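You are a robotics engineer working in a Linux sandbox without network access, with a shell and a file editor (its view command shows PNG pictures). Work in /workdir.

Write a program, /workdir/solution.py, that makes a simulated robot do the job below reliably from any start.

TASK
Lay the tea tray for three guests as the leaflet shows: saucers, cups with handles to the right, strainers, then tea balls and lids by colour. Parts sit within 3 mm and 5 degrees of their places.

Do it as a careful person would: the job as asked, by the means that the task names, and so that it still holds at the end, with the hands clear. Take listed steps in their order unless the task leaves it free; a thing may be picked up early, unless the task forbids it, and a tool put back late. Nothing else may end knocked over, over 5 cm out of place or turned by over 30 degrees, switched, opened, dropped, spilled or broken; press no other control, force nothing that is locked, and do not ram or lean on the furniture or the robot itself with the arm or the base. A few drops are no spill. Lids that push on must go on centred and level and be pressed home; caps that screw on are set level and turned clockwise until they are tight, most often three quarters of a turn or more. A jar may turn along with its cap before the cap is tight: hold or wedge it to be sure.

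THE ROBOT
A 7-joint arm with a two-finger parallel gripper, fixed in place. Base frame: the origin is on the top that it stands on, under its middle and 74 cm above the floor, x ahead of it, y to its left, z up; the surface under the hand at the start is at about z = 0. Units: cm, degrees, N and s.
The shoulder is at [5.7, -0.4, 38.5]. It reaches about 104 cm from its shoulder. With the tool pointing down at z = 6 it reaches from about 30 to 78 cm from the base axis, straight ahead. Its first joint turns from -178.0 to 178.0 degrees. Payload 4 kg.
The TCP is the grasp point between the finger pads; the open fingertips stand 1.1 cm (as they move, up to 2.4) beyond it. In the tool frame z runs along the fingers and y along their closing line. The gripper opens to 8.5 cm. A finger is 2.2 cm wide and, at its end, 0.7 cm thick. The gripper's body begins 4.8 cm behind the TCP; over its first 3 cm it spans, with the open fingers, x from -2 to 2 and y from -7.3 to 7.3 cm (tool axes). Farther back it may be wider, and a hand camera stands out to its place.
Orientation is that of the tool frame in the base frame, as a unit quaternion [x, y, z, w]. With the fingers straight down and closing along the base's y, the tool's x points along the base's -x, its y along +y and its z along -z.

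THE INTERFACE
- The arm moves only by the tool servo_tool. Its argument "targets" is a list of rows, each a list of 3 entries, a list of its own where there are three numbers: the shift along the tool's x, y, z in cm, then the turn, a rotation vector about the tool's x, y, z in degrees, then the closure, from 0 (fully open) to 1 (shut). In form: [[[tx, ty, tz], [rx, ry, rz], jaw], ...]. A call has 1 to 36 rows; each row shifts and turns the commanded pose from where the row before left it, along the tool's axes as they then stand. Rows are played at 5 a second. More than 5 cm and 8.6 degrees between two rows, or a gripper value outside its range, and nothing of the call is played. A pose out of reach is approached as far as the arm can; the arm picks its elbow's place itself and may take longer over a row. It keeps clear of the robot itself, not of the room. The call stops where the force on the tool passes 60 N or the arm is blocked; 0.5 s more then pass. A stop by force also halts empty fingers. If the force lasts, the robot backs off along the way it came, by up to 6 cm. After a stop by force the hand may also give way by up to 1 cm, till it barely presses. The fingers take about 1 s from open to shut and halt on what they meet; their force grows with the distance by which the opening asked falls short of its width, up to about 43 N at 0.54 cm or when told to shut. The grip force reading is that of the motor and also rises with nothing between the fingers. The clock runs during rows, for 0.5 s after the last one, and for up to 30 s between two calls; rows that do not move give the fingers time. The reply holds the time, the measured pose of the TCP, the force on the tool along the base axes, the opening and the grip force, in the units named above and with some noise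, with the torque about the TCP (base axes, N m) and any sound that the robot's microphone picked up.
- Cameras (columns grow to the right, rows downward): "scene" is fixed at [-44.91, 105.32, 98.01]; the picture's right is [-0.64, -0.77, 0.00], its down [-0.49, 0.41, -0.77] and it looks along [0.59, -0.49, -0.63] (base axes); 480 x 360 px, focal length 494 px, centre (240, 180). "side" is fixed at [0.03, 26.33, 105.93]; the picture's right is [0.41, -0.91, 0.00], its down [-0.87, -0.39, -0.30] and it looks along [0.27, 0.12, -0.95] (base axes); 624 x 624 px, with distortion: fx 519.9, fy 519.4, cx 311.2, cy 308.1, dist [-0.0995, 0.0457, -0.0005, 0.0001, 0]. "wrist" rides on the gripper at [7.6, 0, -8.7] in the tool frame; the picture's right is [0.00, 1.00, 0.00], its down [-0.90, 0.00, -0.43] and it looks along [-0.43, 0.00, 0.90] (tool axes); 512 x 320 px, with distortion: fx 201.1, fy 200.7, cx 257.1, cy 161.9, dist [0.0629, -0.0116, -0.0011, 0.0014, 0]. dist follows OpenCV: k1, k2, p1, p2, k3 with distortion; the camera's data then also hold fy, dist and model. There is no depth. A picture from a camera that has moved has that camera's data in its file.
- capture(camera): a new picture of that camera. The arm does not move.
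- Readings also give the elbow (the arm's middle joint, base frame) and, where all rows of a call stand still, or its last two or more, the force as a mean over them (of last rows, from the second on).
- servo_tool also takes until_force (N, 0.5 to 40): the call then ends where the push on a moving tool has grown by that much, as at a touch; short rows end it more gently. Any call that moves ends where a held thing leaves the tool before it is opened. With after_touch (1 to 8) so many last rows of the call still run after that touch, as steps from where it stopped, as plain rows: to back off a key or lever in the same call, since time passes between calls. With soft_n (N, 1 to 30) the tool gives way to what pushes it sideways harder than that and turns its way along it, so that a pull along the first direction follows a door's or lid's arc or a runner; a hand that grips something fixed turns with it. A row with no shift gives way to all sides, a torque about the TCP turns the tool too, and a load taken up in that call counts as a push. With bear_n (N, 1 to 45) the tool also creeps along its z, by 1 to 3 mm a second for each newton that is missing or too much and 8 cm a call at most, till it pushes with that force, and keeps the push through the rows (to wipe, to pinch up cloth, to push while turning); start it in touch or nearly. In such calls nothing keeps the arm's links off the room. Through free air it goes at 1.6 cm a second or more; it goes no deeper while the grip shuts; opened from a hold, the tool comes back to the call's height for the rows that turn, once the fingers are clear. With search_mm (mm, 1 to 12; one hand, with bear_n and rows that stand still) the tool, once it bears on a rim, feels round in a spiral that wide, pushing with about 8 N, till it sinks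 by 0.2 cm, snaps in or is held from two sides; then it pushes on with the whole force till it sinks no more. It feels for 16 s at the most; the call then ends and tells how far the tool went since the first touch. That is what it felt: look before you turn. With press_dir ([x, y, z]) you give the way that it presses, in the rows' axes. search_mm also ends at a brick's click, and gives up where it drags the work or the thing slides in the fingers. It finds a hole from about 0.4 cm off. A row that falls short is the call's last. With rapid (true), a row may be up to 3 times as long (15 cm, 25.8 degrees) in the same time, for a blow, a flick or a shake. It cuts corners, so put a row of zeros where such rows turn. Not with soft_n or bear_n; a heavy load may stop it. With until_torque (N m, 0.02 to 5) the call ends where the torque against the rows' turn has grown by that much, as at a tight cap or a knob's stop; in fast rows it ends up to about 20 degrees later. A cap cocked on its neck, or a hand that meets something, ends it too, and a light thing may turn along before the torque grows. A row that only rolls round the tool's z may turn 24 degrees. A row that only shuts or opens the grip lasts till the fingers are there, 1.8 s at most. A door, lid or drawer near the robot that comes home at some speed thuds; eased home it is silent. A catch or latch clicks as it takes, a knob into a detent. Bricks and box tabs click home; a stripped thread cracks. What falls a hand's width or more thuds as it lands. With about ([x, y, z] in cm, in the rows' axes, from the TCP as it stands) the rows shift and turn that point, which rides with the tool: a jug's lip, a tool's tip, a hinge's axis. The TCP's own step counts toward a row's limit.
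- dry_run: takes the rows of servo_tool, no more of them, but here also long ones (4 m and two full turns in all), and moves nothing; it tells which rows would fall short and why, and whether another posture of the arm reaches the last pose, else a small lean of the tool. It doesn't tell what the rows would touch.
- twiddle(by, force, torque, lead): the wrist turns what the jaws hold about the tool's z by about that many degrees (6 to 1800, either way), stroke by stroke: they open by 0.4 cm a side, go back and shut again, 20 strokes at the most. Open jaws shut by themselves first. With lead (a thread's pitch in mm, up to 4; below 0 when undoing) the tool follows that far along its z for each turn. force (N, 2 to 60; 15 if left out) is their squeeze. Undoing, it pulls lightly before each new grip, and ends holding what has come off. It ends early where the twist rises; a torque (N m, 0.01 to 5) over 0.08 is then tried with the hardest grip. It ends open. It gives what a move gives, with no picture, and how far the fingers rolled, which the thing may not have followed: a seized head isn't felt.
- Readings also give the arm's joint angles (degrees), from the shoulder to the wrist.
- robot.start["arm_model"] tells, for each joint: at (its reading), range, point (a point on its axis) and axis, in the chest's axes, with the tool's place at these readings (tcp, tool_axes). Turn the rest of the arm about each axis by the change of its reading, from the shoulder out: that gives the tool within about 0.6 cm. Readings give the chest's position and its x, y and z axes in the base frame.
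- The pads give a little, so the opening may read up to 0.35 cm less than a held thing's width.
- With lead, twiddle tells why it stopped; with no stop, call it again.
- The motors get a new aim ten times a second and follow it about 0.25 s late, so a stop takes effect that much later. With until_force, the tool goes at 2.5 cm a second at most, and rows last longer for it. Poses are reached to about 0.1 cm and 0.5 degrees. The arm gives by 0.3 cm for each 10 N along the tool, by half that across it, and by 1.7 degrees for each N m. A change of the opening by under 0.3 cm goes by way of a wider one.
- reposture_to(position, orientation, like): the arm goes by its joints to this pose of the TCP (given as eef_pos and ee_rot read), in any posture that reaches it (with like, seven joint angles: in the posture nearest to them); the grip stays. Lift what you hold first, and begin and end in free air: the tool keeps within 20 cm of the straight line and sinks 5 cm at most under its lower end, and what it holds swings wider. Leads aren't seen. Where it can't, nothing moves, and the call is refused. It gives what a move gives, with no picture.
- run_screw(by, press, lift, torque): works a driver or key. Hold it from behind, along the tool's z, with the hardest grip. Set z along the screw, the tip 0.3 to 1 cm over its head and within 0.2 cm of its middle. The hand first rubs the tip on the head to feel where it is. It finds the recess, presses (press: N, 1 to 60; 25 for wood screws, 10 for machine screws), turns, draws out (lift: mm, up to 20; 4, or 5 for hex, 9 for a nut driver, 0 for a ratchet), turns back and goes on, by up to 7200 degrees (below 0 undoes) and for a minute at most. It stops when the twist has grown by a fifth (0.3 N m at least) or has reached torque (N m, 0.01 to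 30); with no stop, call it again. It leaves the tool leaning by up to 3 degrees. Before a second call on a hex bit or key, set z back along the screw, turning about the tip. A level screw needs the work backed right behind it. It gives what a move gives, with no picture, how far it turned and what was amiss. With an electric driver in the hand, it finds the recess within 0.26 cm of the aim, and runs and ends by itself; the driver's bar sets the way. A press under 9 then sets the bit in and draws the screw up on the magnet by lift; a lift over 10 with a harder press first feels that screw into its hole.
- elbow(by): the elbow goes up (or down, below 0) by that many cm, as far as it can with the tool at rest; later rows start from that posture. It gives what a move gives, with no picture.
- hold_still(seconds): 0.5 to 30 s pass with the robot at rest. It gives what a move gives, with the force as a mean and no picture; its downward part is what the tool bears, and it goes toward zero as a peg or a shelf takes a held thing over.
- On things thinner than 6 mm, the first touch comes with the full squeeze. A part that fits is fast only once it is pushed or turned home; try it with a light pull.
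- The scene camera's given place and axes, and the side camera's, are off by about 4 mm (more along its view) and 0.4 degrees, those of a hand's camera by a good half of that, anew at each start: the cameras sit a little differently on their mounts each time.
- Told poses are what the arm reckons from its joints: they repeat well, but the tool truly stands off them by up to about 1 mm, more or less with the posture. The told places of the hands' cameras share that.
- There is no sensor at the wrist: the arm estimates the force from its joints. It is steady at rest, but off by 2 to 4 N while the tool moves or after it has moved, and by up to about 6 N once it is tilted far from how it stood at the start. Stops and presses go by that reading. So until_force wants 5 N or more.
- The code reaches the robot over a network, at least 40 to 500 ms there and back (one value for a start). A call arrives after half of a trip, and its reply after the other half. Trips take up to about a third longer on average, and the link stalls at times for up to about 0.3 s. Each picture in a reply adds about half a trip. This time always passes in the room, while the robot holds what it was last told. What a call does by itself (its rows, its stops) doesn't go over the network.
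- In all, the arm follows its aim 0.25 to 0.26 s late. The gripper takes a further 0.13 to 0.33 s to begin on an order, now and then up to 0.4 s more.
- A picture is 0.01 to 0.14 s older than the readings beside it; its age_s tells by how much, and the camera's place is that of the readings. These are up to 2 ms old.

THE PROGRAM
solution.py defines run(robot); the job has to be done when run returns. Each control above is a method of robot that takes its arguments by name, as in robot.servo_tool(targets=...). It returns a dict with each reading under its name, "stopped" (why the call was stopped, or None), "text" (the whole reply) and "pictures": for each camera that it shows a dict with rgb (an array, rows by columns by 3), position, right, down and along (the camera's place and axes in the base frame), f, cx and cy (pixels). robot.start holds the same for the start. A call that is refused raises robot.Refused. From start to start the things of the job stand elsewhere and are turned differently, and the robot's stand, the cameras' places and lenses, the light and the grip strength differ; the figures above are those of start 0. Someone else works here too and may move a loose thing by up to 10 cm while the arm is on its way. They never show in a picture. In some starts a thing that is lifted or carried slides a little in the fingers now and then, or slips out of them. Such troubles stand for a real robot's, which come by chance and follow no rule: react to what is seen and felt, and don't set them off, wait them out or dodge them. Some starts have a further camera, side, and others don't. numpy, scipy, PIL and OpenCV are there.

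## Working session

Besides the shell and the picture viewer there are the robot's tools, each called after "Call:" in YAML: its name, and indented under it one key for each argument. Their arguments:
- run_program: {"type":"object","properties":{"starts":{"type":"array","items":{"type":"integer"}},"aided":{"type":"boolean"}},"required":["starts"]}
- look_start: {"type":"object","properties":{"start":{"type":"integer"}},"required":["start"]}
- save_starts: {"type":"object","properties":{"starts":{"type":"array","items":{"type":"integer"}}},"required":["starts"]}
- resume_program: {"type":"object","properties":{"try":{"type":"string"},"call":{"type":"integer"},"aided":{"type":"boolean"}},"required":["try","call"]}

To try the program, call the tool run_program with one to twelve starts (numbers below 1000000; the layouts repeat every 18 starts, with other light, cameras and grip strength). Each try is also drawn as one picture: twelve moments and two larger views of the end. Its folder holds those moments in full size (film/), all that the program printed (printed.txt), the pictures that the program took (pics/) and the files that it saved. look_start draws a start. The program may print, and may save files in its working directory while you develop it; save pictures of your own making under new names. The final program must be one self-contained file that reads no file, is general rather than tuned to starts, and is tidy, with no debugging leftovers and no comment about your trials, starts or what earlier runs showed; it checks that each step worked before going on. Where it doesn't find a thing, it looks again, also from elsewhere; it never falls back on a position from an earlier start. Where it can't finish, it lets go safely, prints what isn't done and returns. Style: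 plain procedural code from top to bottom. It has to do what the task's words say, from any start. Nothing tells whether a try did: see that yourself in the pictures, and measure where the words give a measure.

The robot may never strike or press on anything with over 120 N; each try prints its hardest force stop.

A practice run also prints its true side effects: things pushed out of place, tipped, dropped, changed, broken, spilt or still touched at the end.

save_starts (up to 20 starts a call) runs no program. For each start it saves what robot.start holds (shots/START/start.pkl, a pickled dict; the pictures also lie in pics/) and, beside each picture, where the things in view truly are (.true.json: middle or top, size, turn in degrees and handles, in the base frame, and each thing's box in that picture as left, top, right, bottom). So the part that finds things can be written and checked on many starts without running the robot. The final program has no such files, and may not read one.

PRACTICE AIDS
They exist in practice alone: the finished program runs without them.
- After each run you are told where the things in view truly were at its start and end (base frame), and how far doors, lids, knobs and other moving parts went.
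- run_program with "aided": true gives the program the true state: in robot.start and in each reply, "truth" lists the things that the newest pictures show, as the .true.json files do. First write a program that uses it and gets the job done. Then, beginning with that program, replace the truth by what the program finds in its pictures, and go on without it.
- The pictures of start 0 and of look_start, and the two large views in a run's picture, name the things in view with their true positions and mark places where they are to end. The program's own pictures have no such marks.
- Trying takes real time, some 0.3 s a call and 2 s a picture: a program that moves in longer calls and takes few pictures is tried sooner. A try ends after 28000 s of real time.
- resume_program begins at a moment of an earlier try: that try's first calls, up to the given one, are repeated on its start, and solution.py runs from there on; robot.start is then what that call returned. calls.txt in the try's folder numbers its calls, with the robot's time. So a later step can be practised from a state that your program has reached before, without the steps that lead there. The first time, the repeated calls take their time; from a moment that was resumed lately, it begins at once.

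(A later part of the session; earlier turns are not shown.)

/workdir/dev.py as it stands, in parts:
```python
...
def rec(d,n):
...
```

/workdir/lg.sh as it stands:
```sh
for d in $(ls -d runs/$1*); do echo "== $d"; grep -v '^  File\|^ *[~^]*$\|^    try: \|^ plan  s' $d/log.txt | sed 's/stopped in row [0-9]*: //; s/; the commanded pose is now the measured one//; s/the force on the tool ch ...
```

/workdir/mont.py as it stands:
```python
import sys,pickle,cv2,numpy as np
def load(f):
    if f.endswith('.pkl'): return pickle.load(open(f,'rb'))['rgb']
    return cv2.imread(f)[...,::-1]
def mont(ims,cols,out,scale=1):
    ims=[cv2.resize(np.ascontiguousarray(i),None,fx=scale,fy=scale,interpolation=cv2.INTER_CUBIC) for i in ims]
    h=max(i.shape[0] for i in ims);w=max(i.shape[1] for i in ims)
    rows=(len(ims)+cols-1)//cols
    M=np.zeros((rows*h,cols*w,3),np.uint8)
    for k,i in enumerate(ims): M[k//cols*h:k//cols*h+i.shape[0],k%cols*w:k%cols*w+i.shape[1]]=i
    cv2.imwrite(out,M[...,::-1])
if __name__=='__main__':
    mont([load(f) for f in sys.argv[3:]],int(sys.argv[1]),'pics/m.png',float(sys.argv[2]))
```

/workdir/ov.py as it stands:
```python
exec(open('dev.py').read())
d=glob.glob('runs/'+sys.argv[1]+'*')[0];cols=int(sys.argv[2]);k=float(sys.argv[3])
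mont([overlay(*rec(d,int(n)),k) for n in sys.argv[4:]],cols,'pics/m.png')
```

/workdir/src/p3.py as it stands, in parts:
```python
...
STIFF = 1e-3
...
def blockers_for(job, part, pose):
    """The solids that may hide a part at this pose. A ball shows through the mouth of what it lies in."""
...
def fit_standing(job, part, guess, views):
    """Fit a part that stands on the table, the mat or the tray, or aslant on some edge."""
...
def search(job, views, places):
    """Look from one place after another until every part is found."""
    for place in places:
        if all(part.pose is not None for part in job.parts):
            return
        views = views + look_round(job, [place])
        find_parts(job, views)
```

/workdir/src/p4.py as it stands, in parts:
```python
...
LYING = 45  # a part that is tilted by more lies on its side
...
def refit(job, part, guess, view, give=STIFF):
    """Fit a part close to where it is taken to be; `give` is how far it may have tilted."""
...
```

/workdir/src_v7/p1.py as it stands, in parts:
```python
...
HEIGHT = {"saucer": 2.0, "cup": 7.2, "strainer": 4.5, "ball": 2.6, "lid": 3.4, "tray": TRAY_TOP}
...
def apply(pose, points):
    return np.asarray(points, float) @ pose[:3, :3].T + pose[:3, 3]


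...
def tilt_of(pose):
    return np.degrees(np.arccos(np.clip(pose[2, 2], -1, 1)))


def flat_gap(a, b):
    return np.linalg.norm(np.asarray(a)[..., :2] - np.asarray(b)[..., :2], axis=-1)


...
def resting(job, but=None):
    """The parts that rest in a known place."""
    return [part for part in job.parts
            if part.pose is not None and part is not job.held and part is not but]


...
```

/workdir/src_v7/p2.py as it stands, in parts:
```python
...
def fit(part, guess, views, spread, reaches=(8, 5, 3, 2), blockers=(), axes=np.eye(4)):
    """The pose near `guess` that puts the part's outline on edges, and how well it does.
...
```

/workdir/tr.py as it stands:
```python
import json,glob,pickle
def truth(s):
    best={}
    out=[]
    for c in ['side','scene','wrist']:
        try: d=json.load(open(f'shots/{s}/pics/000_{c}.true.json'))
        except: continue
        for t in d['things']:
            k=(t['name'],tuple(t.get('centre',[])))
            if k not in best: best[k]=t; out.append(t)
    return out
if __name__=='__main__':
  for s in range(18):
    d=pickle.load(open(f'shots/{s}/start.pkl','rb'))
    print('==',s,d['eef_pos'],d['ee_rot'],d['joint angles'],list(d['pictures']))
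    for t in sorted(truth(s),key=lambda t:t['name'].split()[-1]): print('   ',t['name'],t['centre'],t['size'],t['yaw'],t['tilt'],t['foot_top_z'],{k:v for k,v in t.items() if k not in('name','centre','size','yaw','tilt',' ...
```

Call:
run_program:
  starts: [416,410,400,401,403,405,406,411]
  aided: true

```text
start 416: the program ran to its end; ended at 749 s after 367 calls; force stops 0; side effects: none; picture: runs/050_start416/film.png
truly, at the start (base frame, cm): bamboo tea tray middle [55.0, 1.6, 2.4], turned -135.0 degrees; saucer middle [82.6, 23.5, 1.9], turned -135.0 degrees; yellow tea cup middle [24.4, -19.5, 4.5], turned -3.0 degrees; tea strainer middle [36.7, -11.5, 3.2], turned -73.0 degrees; yellow tea ball middle [52.3, 32.7, 1.3], turned 67.0 degrees; yellow cup lid middle [47.9, 11.5, 2.6], turned -179.0 degrees; saucer middle [73.8, 32.3, 1.9], turned -135.0 degrees; red tea cup middle [41.4, -21.6, 4.5], turned 137.0 degrees; tea strainer middle [29.2, -2.3, 3.2], turned -135.0 degrees; red tea ball middle [62.3, 37.8, 2.2], turned 136.0 degrees; red cup lid middle [34.2, 7.9, 2.6], turned 82.0 degrees; saucer middle [73.4, 16.4, 1.9], turned -135.0 degrees; green tea cup middle [41.0, -36.7, 3.7], turned -133.0 degrees; tea strainer middle [21.8, -8.3, 3.2], turned -135.0 degrees; green tea ball middle [64.9, 24.9, 2.4], turned -135.0 degrees; green cup lid middle [53.7, 19.1, 2.6], turned 112.0 degrees
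truly, at the end (base frame, cm): bamboo tea tray middle [55.1, 1.5, 2.4], turned -135.0 degrees; saucer middle [47.6, -5.7, 2.5], turned 161.0 degrees; yellow tea cup middle [61.4, 8.0, 5.9], turned -135.0 degrees; tea strainer middle [62.3, 8.9, 8.1], turned -46.0 degrees; yellow tea ball middle [62.3, 9.0, 7.6], turned 115.0 degrees; yellow cup lid middle [62.3, 8.9, 11.4], turned 172.0 degrees; saucer middle [55.0, 1.7, 2.5], turned 156.0 degrees; red tea cup middle [54.1, 0.7, 5.9], turned -136.0 degrees; tea strainer middle [54.9, 1.6, 8.1], turned -174.0 degrees; red tea ball middle [54.9, 1.6, 7.6], turned 103.0 degrees; red cup lid middle [54.9, 1.6, 11.4], turned 67.0 degrees; saucer middle [62.3, 8.9, 2.5], turned -31.0 degrees; green tea cup middle [46.7, -6.5, 5.9], turned -135.0 degrees; tea strainer middle [47.6, -5.6, 8.1], turned -179.0 degrees; green tea ball middle [47.6, -5.7, 7.6], turned -167.0 degrees; green cup lid middle [47.6, -5.7, 11.4], turned 82.0 degrees
The tray is laid.

start 410: the program ran to its end; ended at 664 s after 364 calls; force stops 0; side effects: none; picture: runs/050_start410/film.png
truly, at the start (base frame, cm): bamboo tea tray middle [37.8, 30.0, 2.4], turned -90.0 degrees; saucer middle [41.8, 65.0, 1.9], turned -90.0 degrees; yellow tea cup middle [25.0, -15.3, 2.3], turned 147.0 degrees; tea strainer middle [33.1, 2.2, 3.2], turned -175.0 degrees; yellow tea ball middle [15.9, 50.1, 2.2], turned 99.0 degrees; yellow cup lid middle [23.8, 25.7, 2.6], turned 95.0 degrees; saucer middle [29.3, 65.0, 1.9], turned -90.0 degrees; red tea cup middle [42.3, 6.2, 4.5], turned -90.0 degrees; tea strainer middle [22.3, 9.0, 3.2], turned -90.0 degrees; red tea ball middle [16.7, 56.4, 2.2], turned 173.0 degrees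; red cup lid middle [20.4, 16.8, 2.6], turned -80.0 degrees; saucer middle [40.3, 53.5, 1.9], turned -90.0 degrees; green tea cup middle [48.5, -10.5, 4.5], turned 17.0 degrees; tea strainer middle [23.3, 0.1, 3.2], turned 110.0 degrees; green tea ball middle [27.0, 56.0, 2.2], turned -97.0 degrees; green cup lid middle [18.3, 37.6, 2.6], turned -180.0 degrees
truly, at the end (base frame, cm): bamboo tea tray middle [37.8, 30.0, 2.4], turned -90.0 degrees; saucer middle [37.6, 19.5, 2.5], turned -151.0 degrees; yellow tea cup middle [37.8, 39.1, 5.9], turned -90.0 degrees; tea strainer middle [37.7, 40.4, 8.1], turned -128.0 degrees; yellow tea ball middle [37.7, 40.3, 7.6], turned 71.0 degrees; yellow cup lid middle [37.6, 40.4, 11.4], turned 91.0 degrees; saucer middle [37.6, 40.3, 2.5], turned -160.0 degrees; red tea cup middle [37.6, 28.8, 5.9], turned -90.0 degrees; tea strainer middle [37.7, 30.0, 8.1], turned -154.0 degrees; red tea ball middle [37.6, 30.0, 7.6], turned 136.0 degrees; red cup lid middle [37.7, 30.0, 11.4], turned -86.0 degrees; saucer middle [37.7, 30.0, 2.5], turned -158.0 degrees; green tea cup middle [37.7, 18.2, 5.9], turned -90.0 degrees; tea strainer middle [37.7, 19.6, 8.1], turned -117.0 degrees; green tea ball middle [37.6, 19.7, 7.6], turned -133.0 degrees; green cup lid middle [37.7, 19.5, 11.4], turned 140.0 degrees
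The tray is laid.

start 400: the program ran to its end; ended at 678 s after 353 calls; force stops 0; side effects: none; picture: runs/050_start400/film.png
truly, at the start (base frame, cm): bamboo tea tray middle [35.6, 42.4, 2.4], turned -89.0 degrees; saucer middle [38.8, 77.5, 1.9], turned -89.0 degrees; yellow tea cup middle [29.4, 2.5, 4.5], turned -78.0 degrees; tea strainer middle [30.7, 19.8, 3.2], turned -89.0 degrees; yellow tea ball middle [15.5, 60.8, 2.2], turned 160.0 degrees; yellow cup lid middle [17.5, 43.6, 2.6], turned 176.0 degrees; saucer middle [26.3, 77.2, 1.9], turned -89.0 degrees; red tea cup middle [40.7, 18.7, 4.5], turned -89.0 degrees; tea strainer middle [20.7, 21.0, 3.2], turned -89.0 degrees; red tea ball middle [16.4, 65.7, 2.2], turned 22.0 degrees; red cup lid middle [15.3, 35.3, 2.6], turned -86.0 degrees; saucer middle [37.5, 65.9, 1.9], turned -89.0 degrees; green tea cup middle [46.4, 6.3, 4.5], turned 19.0 degrees; tea strainer middle [19.9, 11.5, 3.2], turned -89.0 degrees; green tea ball middle [26.2, 69.5, 2.2], turned 0.0 degrees; green cup lid middle [21.5, 53.6, 2.6], turned 114.0 degrees
truly, at the end (base frame, cm): bamboo tea tray middle [35.7, 42.4, 2.4], turned -89.0 degrees; saucer middle [35.8, 32.0, 2.5], turned -156.0 degrees; yellow tea cup middle [35.2, 51.5, 5.9], turned -89.0 degrees; tea strainer middle [35.2, 52.8, 8.1], turned -68.0 degrees; yellow tea ball middle [35.2, 52.7, 7.6], turned 140.0 degrees; yellow cup lid middle [35.2, 52.8, 11.4], turned 161.0 degrees; saucer middle [35.5, 42.4, 2.5], turned -160.0 degrees; red tea cup middle [35.5, 41.1, 5.9], turned -88.0 degrees; tea strainer middle [35.4, 42.3, 8.1], turned -80.0 degrees; red tea ball middle [35.5, 42.4, 7.6], turned -2.0 degrees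; red cup lid middle [35.4, 42.4, 11.4], turned -107.0 degrees; saucer middle [35.2, 52.8, 2.5], turned -154.0 degrees; green tea cup middle [35.8, 30.7, 5.9], turned -87.0 degrees; tea strainer middle [35.7, 32.0, 8.1], turned -60.0 degrees; green tea ball middle [35.9, 32.0, 7.6], turned -24.0 degrees; green cup lid middle [35.7, 32.0, 11.4], turned 90.0 degrees
Looking again: the yellow cup is not where it was.
The tray is laid.

start 401: the program ran to its end; ended at 617 s after 361 calls; force stops 0; side effects: none; picture: runs/050_start401/film.png
truly, at the start (base frame, cm): bamboo tea tray middle [37.8, 40.0, 2.4], turned -90.0 degrees; saucer middle [41.8, 75.0, 1.9], turned -90.0 degrees; yellow tea cup middle [33.6, 7.7, 4.5], turned -100.0 degrees; tea strainer middle [32.3, 17.5, 3.2], turned -90.0 degrees; yellow tea ball middle [11.1, 59.7, 1.3], turned -111.0 degrees; yellow cup lid middle [26.4, 41.8, 2.6], turned -88.0 degrees; saucer middle [29.3, 75.0, 1.9], turned -90.0 degrees; red tea cup middle [42.3, 16.2, 4.5], turned -90.0 degrees; tea strainer middle [21.3, 24.2, 3.2], turned -132.0 degrees; red tea ball middle [19.0, 64.4, 2.2], turned 124.0 degrees; red cup lid middle [14.1, 36.4, 2.2], turned 79.0 degrees; saucer middle [40.3, 63.5, 1.9], turned -90.0 degrees; green tea cup middle [42.3, 5.2, 4.5], turned -90.0 degrees; tea strainer middle [23.1, 8.8, 3.2], turned 122.0 degrees; green tea ball middle [31.3, 61.6, 2.2], turned -140.0 degrees; green cup lid middle [24.1, 55.3, 2.6], turned -104.0 degrees
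truly, at the end (base frame, cm): bamboo tea tray middle [37.9, 40.0, 2.4], turned -90.0 degrees; saucer middle [37.7, 29.6, 2.5], turned -154.0 degrees; yellow tea cup middle [37.8, 49.1, 5.9], turned -89.0 degrees; tea strainer middle [37.7, 39.9, 8.1], turned -127.0 degrees; yellow tea ball middle [37.7, 50.3, 7.6], turned -139.0 degrees; yellow cup lid middle [37.7, 50.4, 11.4], turned -97.0 degrees; saucer middle [37.7, 40.0, 2.5], turned -163.0 degrees; red tea cup middle [37.8, 38.7, 5.9], turned -89.0 degrees; tea strainer middle [37.7, 50.3, 8.1], turned -64.0 degrees; red tea ball middle [37.7, 39.9, 7.6], turned 95.0 degrees; red cup lid middle [37.7, 39.9, 11.4], turned 50.0 degrees; saucer middle [37.7, 50.3, 2.5], turned 18.0 degrees; green tea cup middle [37.8, 28.3, 5.9], turned -89.0 degrees; tea strainer middle [37.7, 29.6, 8.1], turned 147.0 degrees; green tea ball middle [37.7, 29.5, 7.6], turned -164.0 degrees; green cup lid middle [37.7, 29.6, 11.4], turned -131.0 degrees
Looking again: the grip on the strainer has not held.
The tray is laid.

start 403: the program ran to its end; ended at 834 s after 388 calls; force stops 0; side effects: none; picture: runs/050_start403/film.png
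truly, at the start (base frame, cm): bamboo tea tray middle [37.8, 40.0, 2.4], turned -90.0 degrees; saucer middle [41.8, 75.0, 1.9], turned -90.0 degrees; yellow tea cup middle [31.3, 5.2, 4.5], turned -90.0 degrees; tea strainer middle [32.3, 17.5, 3.2], turned -90.0 degrees; yellow tea ball middle [11.6, 57.1, 1.3], turned -137.0 degrees; yellow cup lid middle [12.1, 33.4, 1.7], turned 33.0 degrees; saucer middle [29.3, 75.0, 1.9], turned -90.0 degrees; red tea cup middle [42.3, 16.2, 4.5], turned -90.0 degrees; tea strainer middle [22.3, 19.0, 3.2], turned -90.0 degrees; red tea ball middle [18.6, 63.7, 2.2], turned -134.0 degrees; red cup lid middle [26.4, 27.3, 2.6], turned 14.0 degrees; saucer middle [40.3, 63.5, 1.9], turned -90.0 degrees; green tea cup middle [45.5, -4.0, 3.8], turned -32.0 degrees; tea strainer middle [22.9, 10.7, 3.2], turned -21.0 degrees; green tea ball middle [28.3, 63.5, 2.4], turned -90.0 degrees; green cup lid middle [14.5, 44.7, 2.3], turned -83.0 degrees
truly, at the end (base frame, cm): bamboo tea tray middle [37.9, 40.1, 2.4], turned -90.0 degrees; saucer middle [37.7, 29.7, 2.5], turned -158.0 degrees; yellow tea cup middle [37.8, 49.2, 5.9], turned -90.0 degrees; tea strainer middle [37.8, 50.5, 8.1], turned -33.0 degrees; yellow tea ball middle [37.8, 50.6, 7.6], turned -166.0 degrees; yellow cup lid middle [37.8, 50.5, 11.4], turned 9.0 degrees; saucer middle [37.7, 40.1, 2.5], turned -162.0 degrees; red tea cup middle [37.8, 38.8, 5.9], turned -90.0 degrees; tea strainer middle [37.7, 40.1, 8.1], turned -142.0 degrees; red tea ball middle [37.7, 40.2, 7.6], turned -162.0 degrees; red cup lid middle [37.7, 40.1, 11.4], turned 12.0 degrees; saucer middle [37.8, 50.5, 2.5], turned -153.0 degrees; green tea cup middle [37.7, 28.5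, 5.9], turned -89.0 degrees; tea strainer middle [37.6, 29.8, 8.1], turned -10.0 degrees; green tea ball middle [37.7, 29.7, 7.6], turned -118.0 degrees; green cup lid middle [37.6, 29.7, 11.4], turned -119.0 degrees
Looking again: stopped in row 23: the held thing left the tool; the commanded pose is now the measured one.
Looking again: the strainer did not come to rest at the right height.
The tray is laid.

start 405: the program ran to its end; ended at 705 s after 376 calls; force stops 0; side effects: none; picture: runs/050_start405/film.png
truly, at the start (base frame, cm): bamboo tea tray middle [37.8, 40.0, 2.4], turned -90.0 degrees; saucer middle [58.4, 71.9, 1.0], turned 21.0 degrees; yellow tea cup middle [32.6, 3.5, 4.5], turned -92.0 degrees; tea strainer middle [32.3, 17.5, 3.2], turned -90.0 degrees; yellow tea ball middle [21.3, 59.0, 2.4], turned -90.0 degrees; yellow cup lid middle [11.3, 52.2, 1.7], turned 71.0 degrees; saucer middle [29.3, 75.0, 1.9], turned -90.0 degrees; red tea cup middle [42.3, 16.2, 4.5], turned -90.0 degrees; tea strainer middle [22.3, 23.6, 3.2], turned 93.0 degrees; red tea ball middle [20.0, 63.3, 2.2], turned -61.0 degrees; red cup lid middle [20.9, 32.4, 2.6], turned -105.0 degrees; saucer middle [40.3, 63.5, 1.9], turned -90.0 degrees; green tea cup middle [46.0, 2.4, 4.5], turned -147.0 degrees; tea strainer middle [21.4, 6.7, 3.2], turned 39.0 degrees; green tea ball middle [32.8, 60.5, 2.2], turned 81.0 degrees; green cup lid middle [25.4, 50.1, 2.6], turned -70.0 degrees
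truly, at the end (base frame, cm): bamboo tea tray middle [37.8, 40.0, 2.4], turned -90.0 degrees; saucer middle [58.4, 71.9, 1.0], turned 21.0 degrees; yellow tea cup middle [37.7, 49.1, 5.9], turned -89.0 degrees; tea strainer middle [37.6, 29.6, 8.1], turned -79.0 degrees; yellow tea ball middle [37.5, 50.2, 7.6], turned -110.0 degrees; yellow cup lid middle [37.5, 50.3, 11.4], turned 42.0 degrees; saucer middle [37.7, 29.6, 2.5], turned 156.0 degrees; red tea cup middle [42.3, 16.2, 4.5], turned -90.0 degrees; tea strainer middle [37.6, 50.4, 8.1], turned 92.0 degrees; red tea ball middle [20.0, 63.3, 2.2], turned -61.0 degrees; red cup lid middle [20.9, 32.4, 2.6], turned -105.0 degrees; saucer middle [37.6, 50.4, 2.5], turned -177.0 degrees; green tea cup middle [37.6, 28.3, 5.9], turned -90.0 degrees; tea strainer middle [21.4, 6.7, 3.2], turned 39.0 degrees; green tea ball middle [37.6, 29.6, 7.6], turned -8.0 degrees; green cup lid middle [37.6, 29.7, 11.4], turned -94.0 degrees
Looking again: stopped in row 11: the held thing left the tool; the commanded pose is now the measured one.
Looking again: the grip on the saucer has not held.
Looking again: the grip on the saucer has not held.
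Looking again: the grip on the saucer has not held.
Looking again: the grip on the saucer has not held.
Looking again: the grip on the saucer has not held.
Looking again: the grip on the saucer has not held.
Looking again: the saucer is not where it was.
Not done: saucer for the red guest, cup for the red guest, strainer for the red guest, ball for the red guest, lid for the red guest.

start 406: the program ran to its end; ended at 727 s after 420 calls; force stops 0; side effects: none; picture: runs/050_start406/film.png
truly, at the start (base frame, cm): bamboo tea tray middle [37.8, 35.0, 2.4], turned -90.0 degrees; saucer middle [41.8, 70.0, 1.9], turned -90.0 degrees; yellow tea cup middle [30.8, -5.3, 4.5], turned -72.0 degrees; tea strainer middle [34.4, 6.6, 3.2], turned 8.0 degrees; yellow tea ball middle [12.9, 50.9, 1.3], turned -98.0 degrees; yellow cup lid middle [14.6, 29.6, 2.3], turned -32.0 degrees; saucer middle [29.3, 70.0, 1.9], turned -90.0 degrees; red tea cup middle [42.3, 11.2, 4.5], turned -90.0 degrees; tea strainer middle [22.3, 14.0, 3.2], turned -90.0 degrees; red tea ball middle [12.9, 63.2, 1.3], turned -119.0 degrees; red cup lid middle [24.9, 24.6, 2.6], turned 28.0 degrees; saucer middle [40.3, 58.5, 1.9], turned -90.0 degrees; green tea cup middle [57.1, 7.6, 3.6], turned 78.0 degrees; tea strainer middle [21.3, 4.5, 3.2], turned -90.0 degrees; green tea ball middle [28.1, 53.1, 2.2], turned 37.0 degrees; green cup lid middle [18.5, 43.7, 2.6], turned -176.0 degrees
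truly, at the end (base frame, cm): bamboo tea tray middle [37.8, 35.0, 2.4], turned -90.0 degrees; saucer middle [37.7, 24.6, 2.5], turned -158.0 degrees; yellow tea cup middle [37.6, 44.1, 5.9], turned -91.0 degrees; tea strainer middle [37.6, 45.4, 8.1], turned 52.0 degrees; yellow tea ball middle [37.7, 45.5, 7.6], turned -74.0 degrees; yellow cup lid middle [37.6, 45.3, 11.4], turned -51.0 degrees; saucer middle [37.6, 35.1, 2.5], turned -177.0 degrees; red tea cup middle [37.7, 33.7, 5.9], turned -89.0 degrees; tea strainer middle [37.6, 35.1, 8.1], turned -86.0 degrees; red tea ball middle [37.6, 35.1, 7.6], turned -103.0 degrees; red cup lid middle [37.7, 35.0, 11.4], turned 24.0 degrees; saucer middle [37.7, 45.5, 2.5], turned -157.0 degrees; green tea cup middle [37.8, 23.3, 5.9], turned -90.0 degrees; tea strainer middle [37.7, 24.6, 8.1], turned 11.0 degrees; green tea ball middle [37.6, 24.6, 7.6], turned 5.0 degrees; green cup lid middle [37.6, 24.6, 11.4], turned 144.0 degrees
Looking again: the grip on the saucer has not held.
Looking again: stopped in row 8: the held thing left the tool; the commanded pose is now the measured one.
The tray is laid.

start 411: the program ran to its end; ended at 679 s after 375 calls; force stops 0; side effects: none; picture: runs/050_start411/film.png
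truly, at the start (base frame, cm): bamboo tea tray middle [37.8, 30.0, 2.4], turned -90.0 degrees; saucer middle [41.8, 65.0, 1.9], turned -90.0 degrees; yellow tea cup middle [24.6, -13.2, 4.0], turned -173.0 degrees; tea strainer middle [34.3, 1.6, 3.2], turned -98.0 degrees; yellow tea ball middle [21.3, 49.0, 2.4], turned -90.0 degrees; yellow cup lid middle [16.6, 30.5, 2.6], turned -142.0 degrees; saucer middle [29.3, 65.0, 1.9], turned -90.0 degrees; red tea cup middle [42.3, 6.2, 4.5], turned -90.0 degrees; tea strainer middle [21.0, 10.0, 3.2], turned 67.0 degrees; red tea ball middle [13.4, 58.3, 1.3], turned -39.0 degrees; red cup lid middle [22.8, 20.0, 2.6], turned -90.0 degrees; saucer middle [40.3, 53.5, 1.9], turned -90.0 degrees; green tea cup middle [46.9, -8.0, 4.5], turned 15.0 degrees; tea strainer middle [21.3, -0.5, 3.2], turned -90.0 degrees; green tea ball middle [24.8, 55.9, 2.2], turned -157.0 degrees; green cup lid middle [22.8, 40.0, 2.6], turned -90.0 degrees
truly, at the end (base frame, cm): bamboo tea tray middle [37.9, 30.0, 2.4], turned -90.0 degrees; saucer middle [37.7, 19.6, 2.5], turned -161.0 degrees; yellow tea cup middle [37.8, 39.2, 5.9], turned -89.0 degrees; tea strainer middle [37.7, 40.4, 8.1], turned -51.0 degrees; yellow tea ball middle [37.6, 40.4, 7.6], turned -111.0 degrees; yellow cup lid middle [37.7, 40.4, 11.4], turned -171.0 degrees; saucer middle [37.7, 40.4, 2.5], turned -156.0 degrees; red tea cup middle [37.8, 28.7, 5.9], turned -90.0 degrees; tea strainer middle [37.7, 19.5, 8.1], turned 159.0 degrees; red tea ball middle [37.6, 30.1, 7.6], turned -6.0 degrees; red cup lid middle [37.7, 30.0, 11.4], turned -96.0 degrees; saucer middle [37.7, 30.0, 2.5], turned -158.0 degrees; green tea cup middle [37.8, 18.3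, 5.9], turned -90.0 degrees; tea strainer middle [37.7, 30.0, 8.1], turned 15.0 degrees; green tea ball middle [37.7, 19.6, 7.6], turned 163.0 degrees; green cup lid middle [37.7, 19.6, 11.4], turned -126.0 degrees
Looking again: stopped in row 1: the held thing left the tool; the commanded pose is now the measured one.
The tray is laid.
```

```bash
cd /workdir && python3 res.py 050; sh lg.sh 050_start405 | head -120
```

```text
050_start400 sa 0.14 0.02 0.10 | cu 0.17(+0) 0.08(+1) 0.06(+2) | st 0.14 0.15 0.00 | ba 0.17 0.02 0.20 | li 0.14 0.12 0.00 | laid 15 t 678.2 cpu 22 !! 2
050_start401 sa 0.10 0.02 0.02 | cu 0.08(+1) 0.08(+1) 0.08(+1) | st 0.10 0.10 0.02 | ba 0.10 0.10 0.10 | li 0.02 0.10 0.02 | laid 15 t 617.0 cpu 23 !! 2
050_start403 sa 0.08 0.02 0.02 | cu 0.09(+0) 0.09(+0) 0.07(+1) | st 0.08 0.02 0.16 | ba 0.13 0.10 0.02 | li 0.08 0.02 0.12 | laid 15 t 834.1 cpu 26 !! 5
050_start405 sa 0.02 - 0.08 | cu 0.08(+1) - 0.05(+0) | st 0.02 - 28.06 | ba 21.84 - 0.02 | li 0.16 - 0.10 | laid 10 t 705.0 cpu 26 !! 9
050_start406 sa 0.13 0.10 0.08 | cu 0.05(-1) 0.08(+1) 0.19(+0) | st 0.02 0.10 0.08 | ba 0.13 0.10 0.02 | li 0.10 0.08 0.02 | laid 15 t 726.6 cpu 27 !! 7
050_start410 sa 0.10 0.08 0.10 | cu 0.19(+0) 0.05(+0) 0.17(+0) | st 0.08 0.08 0.08 | ba 0.13 0.02 0.10 | li 0.02 0.08 0.13 | laid 15 t 664.0 cpu 35 !! 1
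050_start411 sa 0.02 0.02 0.02 | cu 0.08(+1) 0.09(+0) 0.09(+0) | st 0.02 0.02 0.10 | ba 0.12 0.16 0.02 | li 0.02 0.02 0.02 | laid 15 t 678.4 cpu 24 !! 3
050_start416 sa 0.09 0.08 0.03 | cu 0.11(+0) 0.06(-1) 0.12(+0) | st 0.09 0.08 0.13 | ba 0.03 0.08 0.03 | li 0.09 0.08 0.03 | laid 15 t 749.0 cpu 27 !! 0
== runs/050_start405
 follow v7 s0.89/2.35 [37.58 39.99] -89.98 [ 0. -0.03]
survey [-0.15 0.1 0.06] [-0.13 -0.08 -0.04] [37.58 39.99 0.9 ] []
HOVER saucer [40.2 63.5 0.9] polar [61. 70. 3. 31. 0. -0.] t 37.1 [ 91 59 34 51 -9 62 -56]
 refit saucer v8 s0.99/1.00 d [ 0.05 -0.03 0.06] err [-0.02 -0.04 0.06] tilt 0.0/0
 held v9 0.98 0.98 0.98 d [-0.01 0.03 0. ] [0. 0. 0.] err [-0.05 -0.02 0.03] tilt 0.2/0 gap 8.47 22.3
 held v10 0.98 0.98 0.98 d [-0.01 0. 0. ] [ 0. -0. 0.] err [ 0. -0.05 0.01] tilt 0.2/0 gap 8.47 22.7
 tray v10 s0.76/1.53 [37.58 39.99 0.9 ] -89.98
 held v11 0.98 0.98 0.98 d [-0. -0. 0.] [ 0. -0. 0.] err [-0.05 -0.03 0.1 ] tilt 0.3/0 gap 8.47 22.6
 touch 0.06 [-0.1, -1.3, 3.4] [ 59. 58. 4. -56. 0. 0.]
 centre [ 0.01 0.03 -0.09] 0 touch; the commanded pose now lies on the row's line, as far along as the tool got
 seated saucer v12 s0.99/1.00 d [-0.02 -0.07 0.03] err [-0.04 -0.06 0.03] tilt 0.0/0
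 INPLACE saucer [ 0.04 -0.02] tilt 0.0 
HOVER saucer [29.2 75. 0.9] polar [ 73. 76. 3. -1. -0. -10.] t 75.1 [ 73 57 24 78 -26 50 -38]
 refit saucer v13 s1.00/1.00 d [ 0.08 -0.02 0.04] err [-0.01 -0.04 0.04] tilt 0.0/0
 held v14 0.95 0.99 0.99 d [ 0.06 0.05 -0.01] [ 0. -0. 0.] err [-0.06 -0.08 0.09] tilt 0.2/0 gap 8.4 22.0
!! travel: the held thing left the tool stopped in row 11: the held thing left the tool; the commanded pose is now the measured one [ 80 54 21 90 -21 34 -27]
 ** MOVED green tea ball [32.8, 60.5, 2.2] [34.2, 57.6, 2.2] 131 v15
 follow v16 s0.94/1.88 [37.58 39.99] -89.98 [0. 0.]
 found [] v16
 review lost [' saucer', 'green ball'] v16 ba0.00/2.0
 found [(' saucer', [29.8, 62.5, 1.3], 'err [-0.06 -0.03 0.03] tilt 9.6/10'), ('green ball', [34.2, 57.6, 0.9], 'err [-0.04 -0.02 0. ] tilt 0.0/131')] v16
 follow v18 s0.96/1.77 [37.57 39.98] -90.0 [-0. -0.01]
 review lost [] v18 sa0.47/0.8
 found [] v18
HOVER saucer [29.8 62.5 1.3] polar [ 70. 66. 4. -74. 9. -4.] t 110.7 [ 79 40 47 97 -33 58 -81]
 refit saucer v19 s1.00/1.00 d [ 0.03 -0.02 0. ] err [-0.01 -0.05 0.03] tilt 9.9/10
 ** MOVED green tea ball [34.2, 57.6, 2.2] [36.6, 57.9, 2.2] 129 v20
!! see_held: the saucer is not in the fingers [ 75 69 22 58 -36 58 -50]
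!! take: the grip on the saucer has not held [ 75 69 22 58 -36 58 -50]
 follow v22 s0.86/1.07 [37.57 39.98] -90.0 [0. 0.]
 found [(' saucer', [31.4, 62.2, 0.9], 'err [-0.07 -0.08 -0.2 ] tilt 0.0/7')] v22
 review lost ['green ball'] v22 ba0.00/1.5
 found [('green ball', [36.5, 57.9, 0.9], 'err [-0.06 -0.01 0. ] tilt 0.0/129')] v22
 follow v24 s0.97/1.77 [37.57 39.99] -90.0 [-0. 0.01]
 review lost [] v24 sa0.66/1.0 sa0.46/0.8
 found [] v24
HOVER saucer [31.4 62.2 0.9] polar [66. 66. 3. 54. 0. 0.] t 143.0 [ 81 42 51 96 -36 60 -78]
 refit saucer v25 s0.78/1.00 d [0.05 0.01 0.03] err [-0.02 -0.07 -0.17] tilt 0.0/7
 held v26 0.58 0.58 0.97 d [ 0.2 -0.09 -0.25] [3.7 4.8 0. ] err [0. 0.03 0.06] tilt 5.6/6 gap 8.44 21.3
!! take: the grip on the saucer has not held [67 65 3 56 -3 59 56]
 follow v28 s0.85/1.68 [37.57 39.99] -90.0 [0. 0.]
 found [] v28
 review lost [] v28 
 found [] v28
 follow v30 s0.96/1.77 [37.57 39.96] -89.99 [-0. -0.03]
 review lost [] v30 sa0.66/1.0 sa0.45/0.8
 found [] v30
HOVER saucer [31.5 62.3 0.9] polar [66. 66. 3. 54. 0. 0.] t 183.3 [ 80 41 50 97 -36 60 -78]
 refit saucer v31 s0.78/1.00 d [-0.09 -0.01 0.02] err [ 0.01 -0.05 -0.16] tilt 0.1/7
 held v32 0.57 0.59 0.97 d [ 0.15 -0.1 -0.25] [3.8 4.6 0. ] err [0.02 0.01 0.07] tilt 6.0/7 gap 8.44 21.4
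!! take: the grip on the saucer has not held [66 65 2 56 -3 59 56]
 follow v34 s0.85/1.68 [37.57 39.96] -89.99 [0. 0.]
 found [] v34
 review lost [] v34 
 found [] v34
 follow v36 s0.96/1.77 [37.57 40. ] -90.0 [0. 0.04]
 review lost [] v36 sa0.68/1.0 sa0.44/0.8
 found [] v36
HOVER saucer [31.4 62.3 1. ] polar [66. 66. 3. 62. 0. -0.] t 224.5 [ 80 41 50 96 -36 60 -78]
 refit saucer v37 s0.79/1.00 d [-0.07 -0.02 0. ] err [ 0.03 -0.02 -0.12] tilt 0.4/7
 held v38 0.54 0.57 0.96 d [ 0.17 -0.08 -0.2 ] [ 3.2 5.1 -0. ] err [-0.03 0.02 0.06] tilt 6.0/7 gap 8.47 22.8
!! take: the grip on the saucer has not held [66 66 1 54 -1 60 64]
 follow v40 s0.87/1.53 [37.57 40. ] -90.0 [0. 0.]
 found [] v40
 review lost [] v40 
 found [] v40
 follow v42 s0.95/1.78 [37.56 39.95] -90.04 [-0.01 -0.05]
 review lost [] v42 sa0.68/1.0 sa0.45/0.8
 found [] v42
HOVER saucer [31.4 62.3 1. ] polar [66. 66. 3. 54. 0. -1.] t 265.4 [ 80 41 50 96 -36 60 -78]
 refit saucer v43 s0.77/1.00 d [-0.05 -0.04 0.01] err [ 0.01 -0.06 -0.12] tilt 0.6/7
 held v44 0.59 0.58 0.96 d [ 0.17 -0.12 -0.22] [4.5 4.3 0. ] err [0.01 0.07 0.02] tilt 6.6/7 gap 8.44 21.9
!! take: the grip on the saucer has not held [66 64 2 57 -2 58 56]
 follow v46 s0.85/1.68 [37.56 39.95] -90.04 [0. 0.]
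 found [] v46
 review lost [] v46 
 found [] v46
 follow v48 s0.96/1.77 [37.57 39.97] -89.97 [0.01 0.02]
 review lost [] v48 sa0.46/0.8
 found [] v48
HOVER saucer [31.3 62.2 1. ] polar [66. 66. 3. 62. 1. -1.] t 306.0 [ 80 41 49 97 -35 59 -79]
 refit saucer v49 s0.82/1.00 d [-0.08 -0.03 0.01] err [-0.05 -0.03 -0.2 ] tilt 1.0/7
 held v50 0.60 0.60 0.97 d [ 0.17 -0.08 -0.17] [3.4 4.5 0. ] err [-0. -0.01 0.03] tilt 6.2/7 gap 8.47 22.8
!! take: the grip on the saucer has not held [64 65 -2 55 2 59 63]
 follow v52 s0.89/1.54 [37.57 39.97] -89.97 [0. 0.]
 found [] v52
 review lost [] v52 
 found [] v52
 follow v54 s0.96/1.78 [37.56 39.98] -90.0 [-0.01 0.02]
 review lost [] v54 sa0.44/0.8
 found [] v54
HOVER saucer [31.3 62.1 1. ] polar [66. 66. 3. 54. 0. -0.] t 346.9 [ 78 40 47 96 -33 58 -80]
 refit saucer v55 s0.15/1.00 d [-0.05 -0.18 0. ] err [-1.4 -5.12 0.12] tilt 0.3/0
!! hover: the saucer is not where it was [65 65 -2 56 1 59 54]
 follow v57 s0.87/1.68 [37.56 39.98] -90.0 [0. 0.]
 found [(' saucer', [32.6, 67.0, 0.9], 'err [-0.05 0.01 0. ] tilt 0.0/0')] v57
 review lost [] v57 
 found [] v57
 follow v59 s0.97/1.78 [37.58 39.98] -90.01 [ 0.02 -0. ]
 review lost [] v59 sa0.47/0.8
 found [] v59
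HOVER saucer [32.6 67. 0.9] polar [68. 70. 3. 4. 0. -0.] t 372.7 [ 78 40 46 96 -33 58 -81]
 refit saucer v60 s0.99/1.00 d [ 0.05 -0. 0.05] err [-0. 0.01 0.05] tilt 0.0/0
 held v61 0.93 0.99 0.99 d [ 0.06 0.04 -0.01] [ 0. -0. 0.] err [ 0.03 -0.03 0.07] tilt 0.2/0 gap 8.44 23.3
 held v62 0.97 0.97 0.98 d [-0. 0. 0.] [-0. -0. 0.] err [-0.05 -0.02 0.06] tilt 0.1/0 gap 8.44 22.7
 tray v62 s0.76/1.33 [37.58 39.98 0.9 ] -90.01
 held v63 0.55 0.95 0.99 d [ 0.19 -0. 0.1 ] [ 0.1 -1.6 0. ] err [-0.04 -0.02 0.02] tilt 1.8/1 gap 8.32 18.6
 touch 0.05 [1.9, -1.2, 1.4] [ 45. 42. 4. -45. -1. -1.]
 centre [ 0.03 -0.01 -0.07] 0 touch; the commanded pose now lies on the row's line, as far along as the tool got
 seated saucer v64 s0.99/1.00 d [-0.04 -0. 0.06] err [-0.01 0.01 0.06] tilt 0.0/0
 INPLACE saucer [-0.02 0.01] tilt 0.0 
 follow v66 s0.96/1.77 [37.58 39.96] -89.99 [-0. -0.02]
 review lost [] v66 sa0.45/0.8
 found [] v66
HOVER yellow cup [32.5 4.8 0.9] polar [ 10. 27. 7. -63. 0. -0.] t 414.9 [ 78 40 46 96 -33 58 -81]
 refit yellow cup v67 s0.96/1.00 d [-0.01 0.06 0.01] err [-0.12 0.07 0.01] tilt 0.0/0 yaw 0.0
 refit yellow cup v67 s0.96/1.00 d [-0.01 0.06 0.01] err [-0.12 0.07 0.01] tilt 0.0/0 yaw 0.0
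 held v68 0.88 0.91 0.91 d [0.01 0.06 0.02] [-0. -0. -0.2] err [-0.1 0.01 -0.05] tilt 0.2/0 yaw 0.2 gap 5.97 36.8
 held v69 0.90 0.91 0.92 d [ 0.01 0. -0.01] [-0. -0. -0.1] err [-0.19 0.02 0.05] tilt 0.3/0 yaw 0.2 gap 5.97 36.6
```

```bash
cd /workdir && for f in runs/*/log.txt; do if grep -q "HOVER *saucer \[ *5[0-9]" $f; then echo $f; grep -A4 "HOVER *saucer \[ *5[0-9]" $f | head -12; fi; done
```

```text
runs/027_start9/log.txt
HOVER  saucer [58.2 71.9  0. ] polar [ 55.  87.   2. -35. -25. -35.] t 110.1
  refit  saucer v18 s0.98/1.00 d [ 0.04 -0.05  0.04] err [-0.11 -0.02  0.04] tilt 0.0/0
  held v19 s1.00/1.00 1.00 d [0.01 0.01 0.08] [ 0.  0. -0.] err [-0.05 -0.02  0.05] tilt 0.4/0 gap 8.36 10.2
  held v20 s0.98/1.00 0.98 d [-0.01 -0.    0.  ] [ 0. -0. -0.] err [-0.02  0.08 -0.01] tilt 0.3/0 gap 8.36 9.9
  tray v20 s0.97/0.72 [37.6  40.12  0.9 ] -89.86
runs/032_start45/log.txt
HOVER  saucer [58.2 71.9  0. ] polar [ 55.  87.   2. -31. -22. -37.] t 124.0
  refit  saucer v18 s0.98/1.00 d [ 0.1  -0.07  0.04] err [-0.12 -0.09  0.04] tilt 0.0/0
  held v19 0.92 0.99 0.99 d [0.03 0.04 0.07] [0. 0. 0.] err [-0.06 -0.08  0.  ] tilt 0.7/1 gap 8.35 21.5
  PUTAWAY  saucer
  spare [21.35 42.18  0.9 ] tilt 0 cost [1.99] [ 72.  43.   3. -49. -32. -29.]
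runs/045_start117/log.txt
HOVER  saucer [58.3 71.9  0. ] polar [ 55.  87.   2. -31. -22. -37.] t 111.2 [ 77  48  24 106 -20  26 -44]
  refit  saucer v18 s0.95/1.00 d [0.03 0.02 0.14] err [-0.04 -0.02  0.14] tilt 0.0/0
  held v19 0.91 0.98 0.99 d [0.05 0.02 0.05] [0. 0. 0.] err [ 0.   -0.03  0.17] tilt 0.7/0 gap 8.4 12.7
  PUTAWAY  saucer
  spare [21.85 42.01  0.9 ] tilt 0 cost [1.8] [ 72.  44.   3. -69. -40. -16.]
runs/049_start207/log.txt
HOVER  saucer [58.4 71.8  0. ] polar [ 55.  87.   2. -35. -25. -35.] t 118.9 [ 78  48  25 106 -23  26 -40]
  refit  saucer v18 s0.98/1.00 d [-0.07 -0.02  0.03] err [-0.04 -0.1   0.03] tilt 0.0/0
  held v19 0.98 0.99 0.99 d [-0.04  0.04  0.02] [-0. -0.  0.] err [-0.05 -0.11 -0.  ] tilt 0.4/1 gap 8.36 16.7
  held v20 0.97 0.97 0.97 d [-0.01 -0.    0.  ] [-0. -0. -0.] err [-0.04 -0.03  0.08] tilt 0.4/0 gap 8.36 16.4
  tray v20 s0.97/0.72 [37.69 39.95  0.9 ] -90.04
```

```bash
cd /workdir && python3 ov.py 050_start405 2 1.5 15 16 19 21 22 25 && cat > t65.py <<'EOF'
exec(open('dev.py').read())
import re
rows=[]
for d in sorted(glob.glob('runs/04[4-9]*')+glob.glob('runs/05*')):
    try: L=open(d+'/log.txt').read().splitlines()
    except Exception: continue
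    for i,l in enumerate(L):
        m=re.match(r'HOVER (\w*) (\w+) \[([^\]]*)\]',l)
        if m and i+1<len(L) and 'refit' in L[i+1] and m.group(2)!='ball':
            n=int(re.search(r' v(\d+) ',L[i+1]).group(1))
            job,v=rec(d,n);at=np.array(m.group(3).split(),float)
            part=min([p for p in resting(job) if p.kind==m.group(2)],key=lambda p:flat_gap(p.pose[:3,3],at))
            if tilt_of(part.pose)>LYING or part.pose[2,3]>=2 or not v.picture['truth']: continue
            c=apply(part.pose,[1.25*(part.kind=='cup'),0,HEIGHT[part.kind]/2])
            ts=[t for t in v.picture['truth'] if t['name'].split()[-1]==part.kind]
            t=min(ts,key=lambda t:np.linalg.norm(c-t['centre']))
            a=refit(job,part,part.pose,v)
            twist=8 if part.kind=='cup' else STIFF
            b=fit(part,a.pose,[v],[1.5,1.5,.7,12,12,twist],(7,5,3,2),blockers_for(job,part,a.pose),a.pose)
            e=fit_standing(job,part,part.pose,[v])
            rows.append((d[5:],n,part.kind,t['tilt'],tilt_of(a.pose),a.score,tilt_of(b.pose),b.score,tilt_of(e.pose),e.score))
pickle.dump(rows,open('/tmp/hov.pkl','wb'))
print(len(rows))
for r in rows:
    pick=np.log(1.04-r[7])+.35<np.log(1.04-r[5])
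    if pick or abs(r[3]-r[4])>2.5 or abs(r[8]-r[3])>2.5: print(*r[:4],'refit %.1f s%.2f free %.1f s%.2f standing %.1f s%.2f'%r[4:],'PICK' if pick else '')
EOF
python3 t65.py
```

```text
446
044_start101 8 saucer 0 refit 0.0 s0.18 free 0.9 s0.18 standing 4.3 s0.18 
044_start101 29 saucer 6 refit 5.0 s1.00 free 5.1 s1.00 standing 0.0 s0.85 
044_start105 43 strainer 0 refit 0.0 s0.72 free 3.2 s0.83 standing 0.0 s0.73 PICK
044_start107 31 cup 0 refit 0.0 s0.42 free 0.2 s0.92 standing 0.0 s0.89 PICK
044_start107 46 strainer 0 refit 0.0 s0.96 free 1.6 s0.98 standing 0.0 s0.91 PICK
044_start107 51 strainer 0 refit 0.0 s0.93 free 1.6 s0.98 standing 0.0 s0.86 PICK
044_start108 33 cup 0 refit 0.0 s0.51 free 5.7 s0.83 standing 0.0 s0.86 PICK
044_start108 68 lid 3 refit 3.5 s0.99 free 2.3 s1.00 standing 0.0 s0.96 
045_start113 68 strainer 0 refit 12.5 s0.40 free 10.0 s0.41 standing 0.0 s0.41 
045_start115 66 strainer 6 refit 0.0 s0.69 free 7.3 s0.86 standing 7.3 s0.86 PICK
045_start116 87 strainer 0 refit 10.9 s0.23 free 9.4 s0.24 standing 6.7 s0.24 
045_start117 18 saucer 0 refit 0.0 s0.95 free 0.7 s0.99 standing 0.7 s0.99 PICK
045_start117 51 strainer 0 refit 0.0 s0.96 free 1.7 s0.99 standing 0.0 s0.92 PICK
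049_start206 14 saucer 5 refit 4.4 s1.00 free 4.5 s1.00 standing 0.0 s0.89 
049_start212 64 strainer 0 refit 0.0 s0.89 free 3.4 s0.94 standing 0.0 s0.88 PICK
049_start213 39 saucer 5 refit 4.8 s1.00 free 4.9 s1.00 standing 0.0 s0.85 
050_start405 25 saucer 7 refit 0.0 s0.78 free 6.6 s1.00 standing 6.6 s1.00 PICK
050_start405 31 saucer 7 refit 0.1 s0.78 free 6.7 s1.00 standing 6.7 s1.00 PICK
050_start405 37 saucer 7 refit 0.4 s0.79 free 6.9 s0.99 standing 6.9 s0.99 PICK
050_start405 43 saucer 7 refit 0.6 s0.77 free 7.0 s1.00 standing 7.0 s1.00 PICK
050_start405 49 saucer 7 refit 1.0 s0.82 free 6.9 s1.00 standing 6.9 s1.00 PICK
050_start405 55 saucer 0 refit 0.3 s0.15 free 7.1 s0.17 standing 4.4 s0.18 
050_start411 48 strainer 0 refit 0.0 s0.90 free 3.0 s0.94 standing 0.0 s0.88 PICK
```

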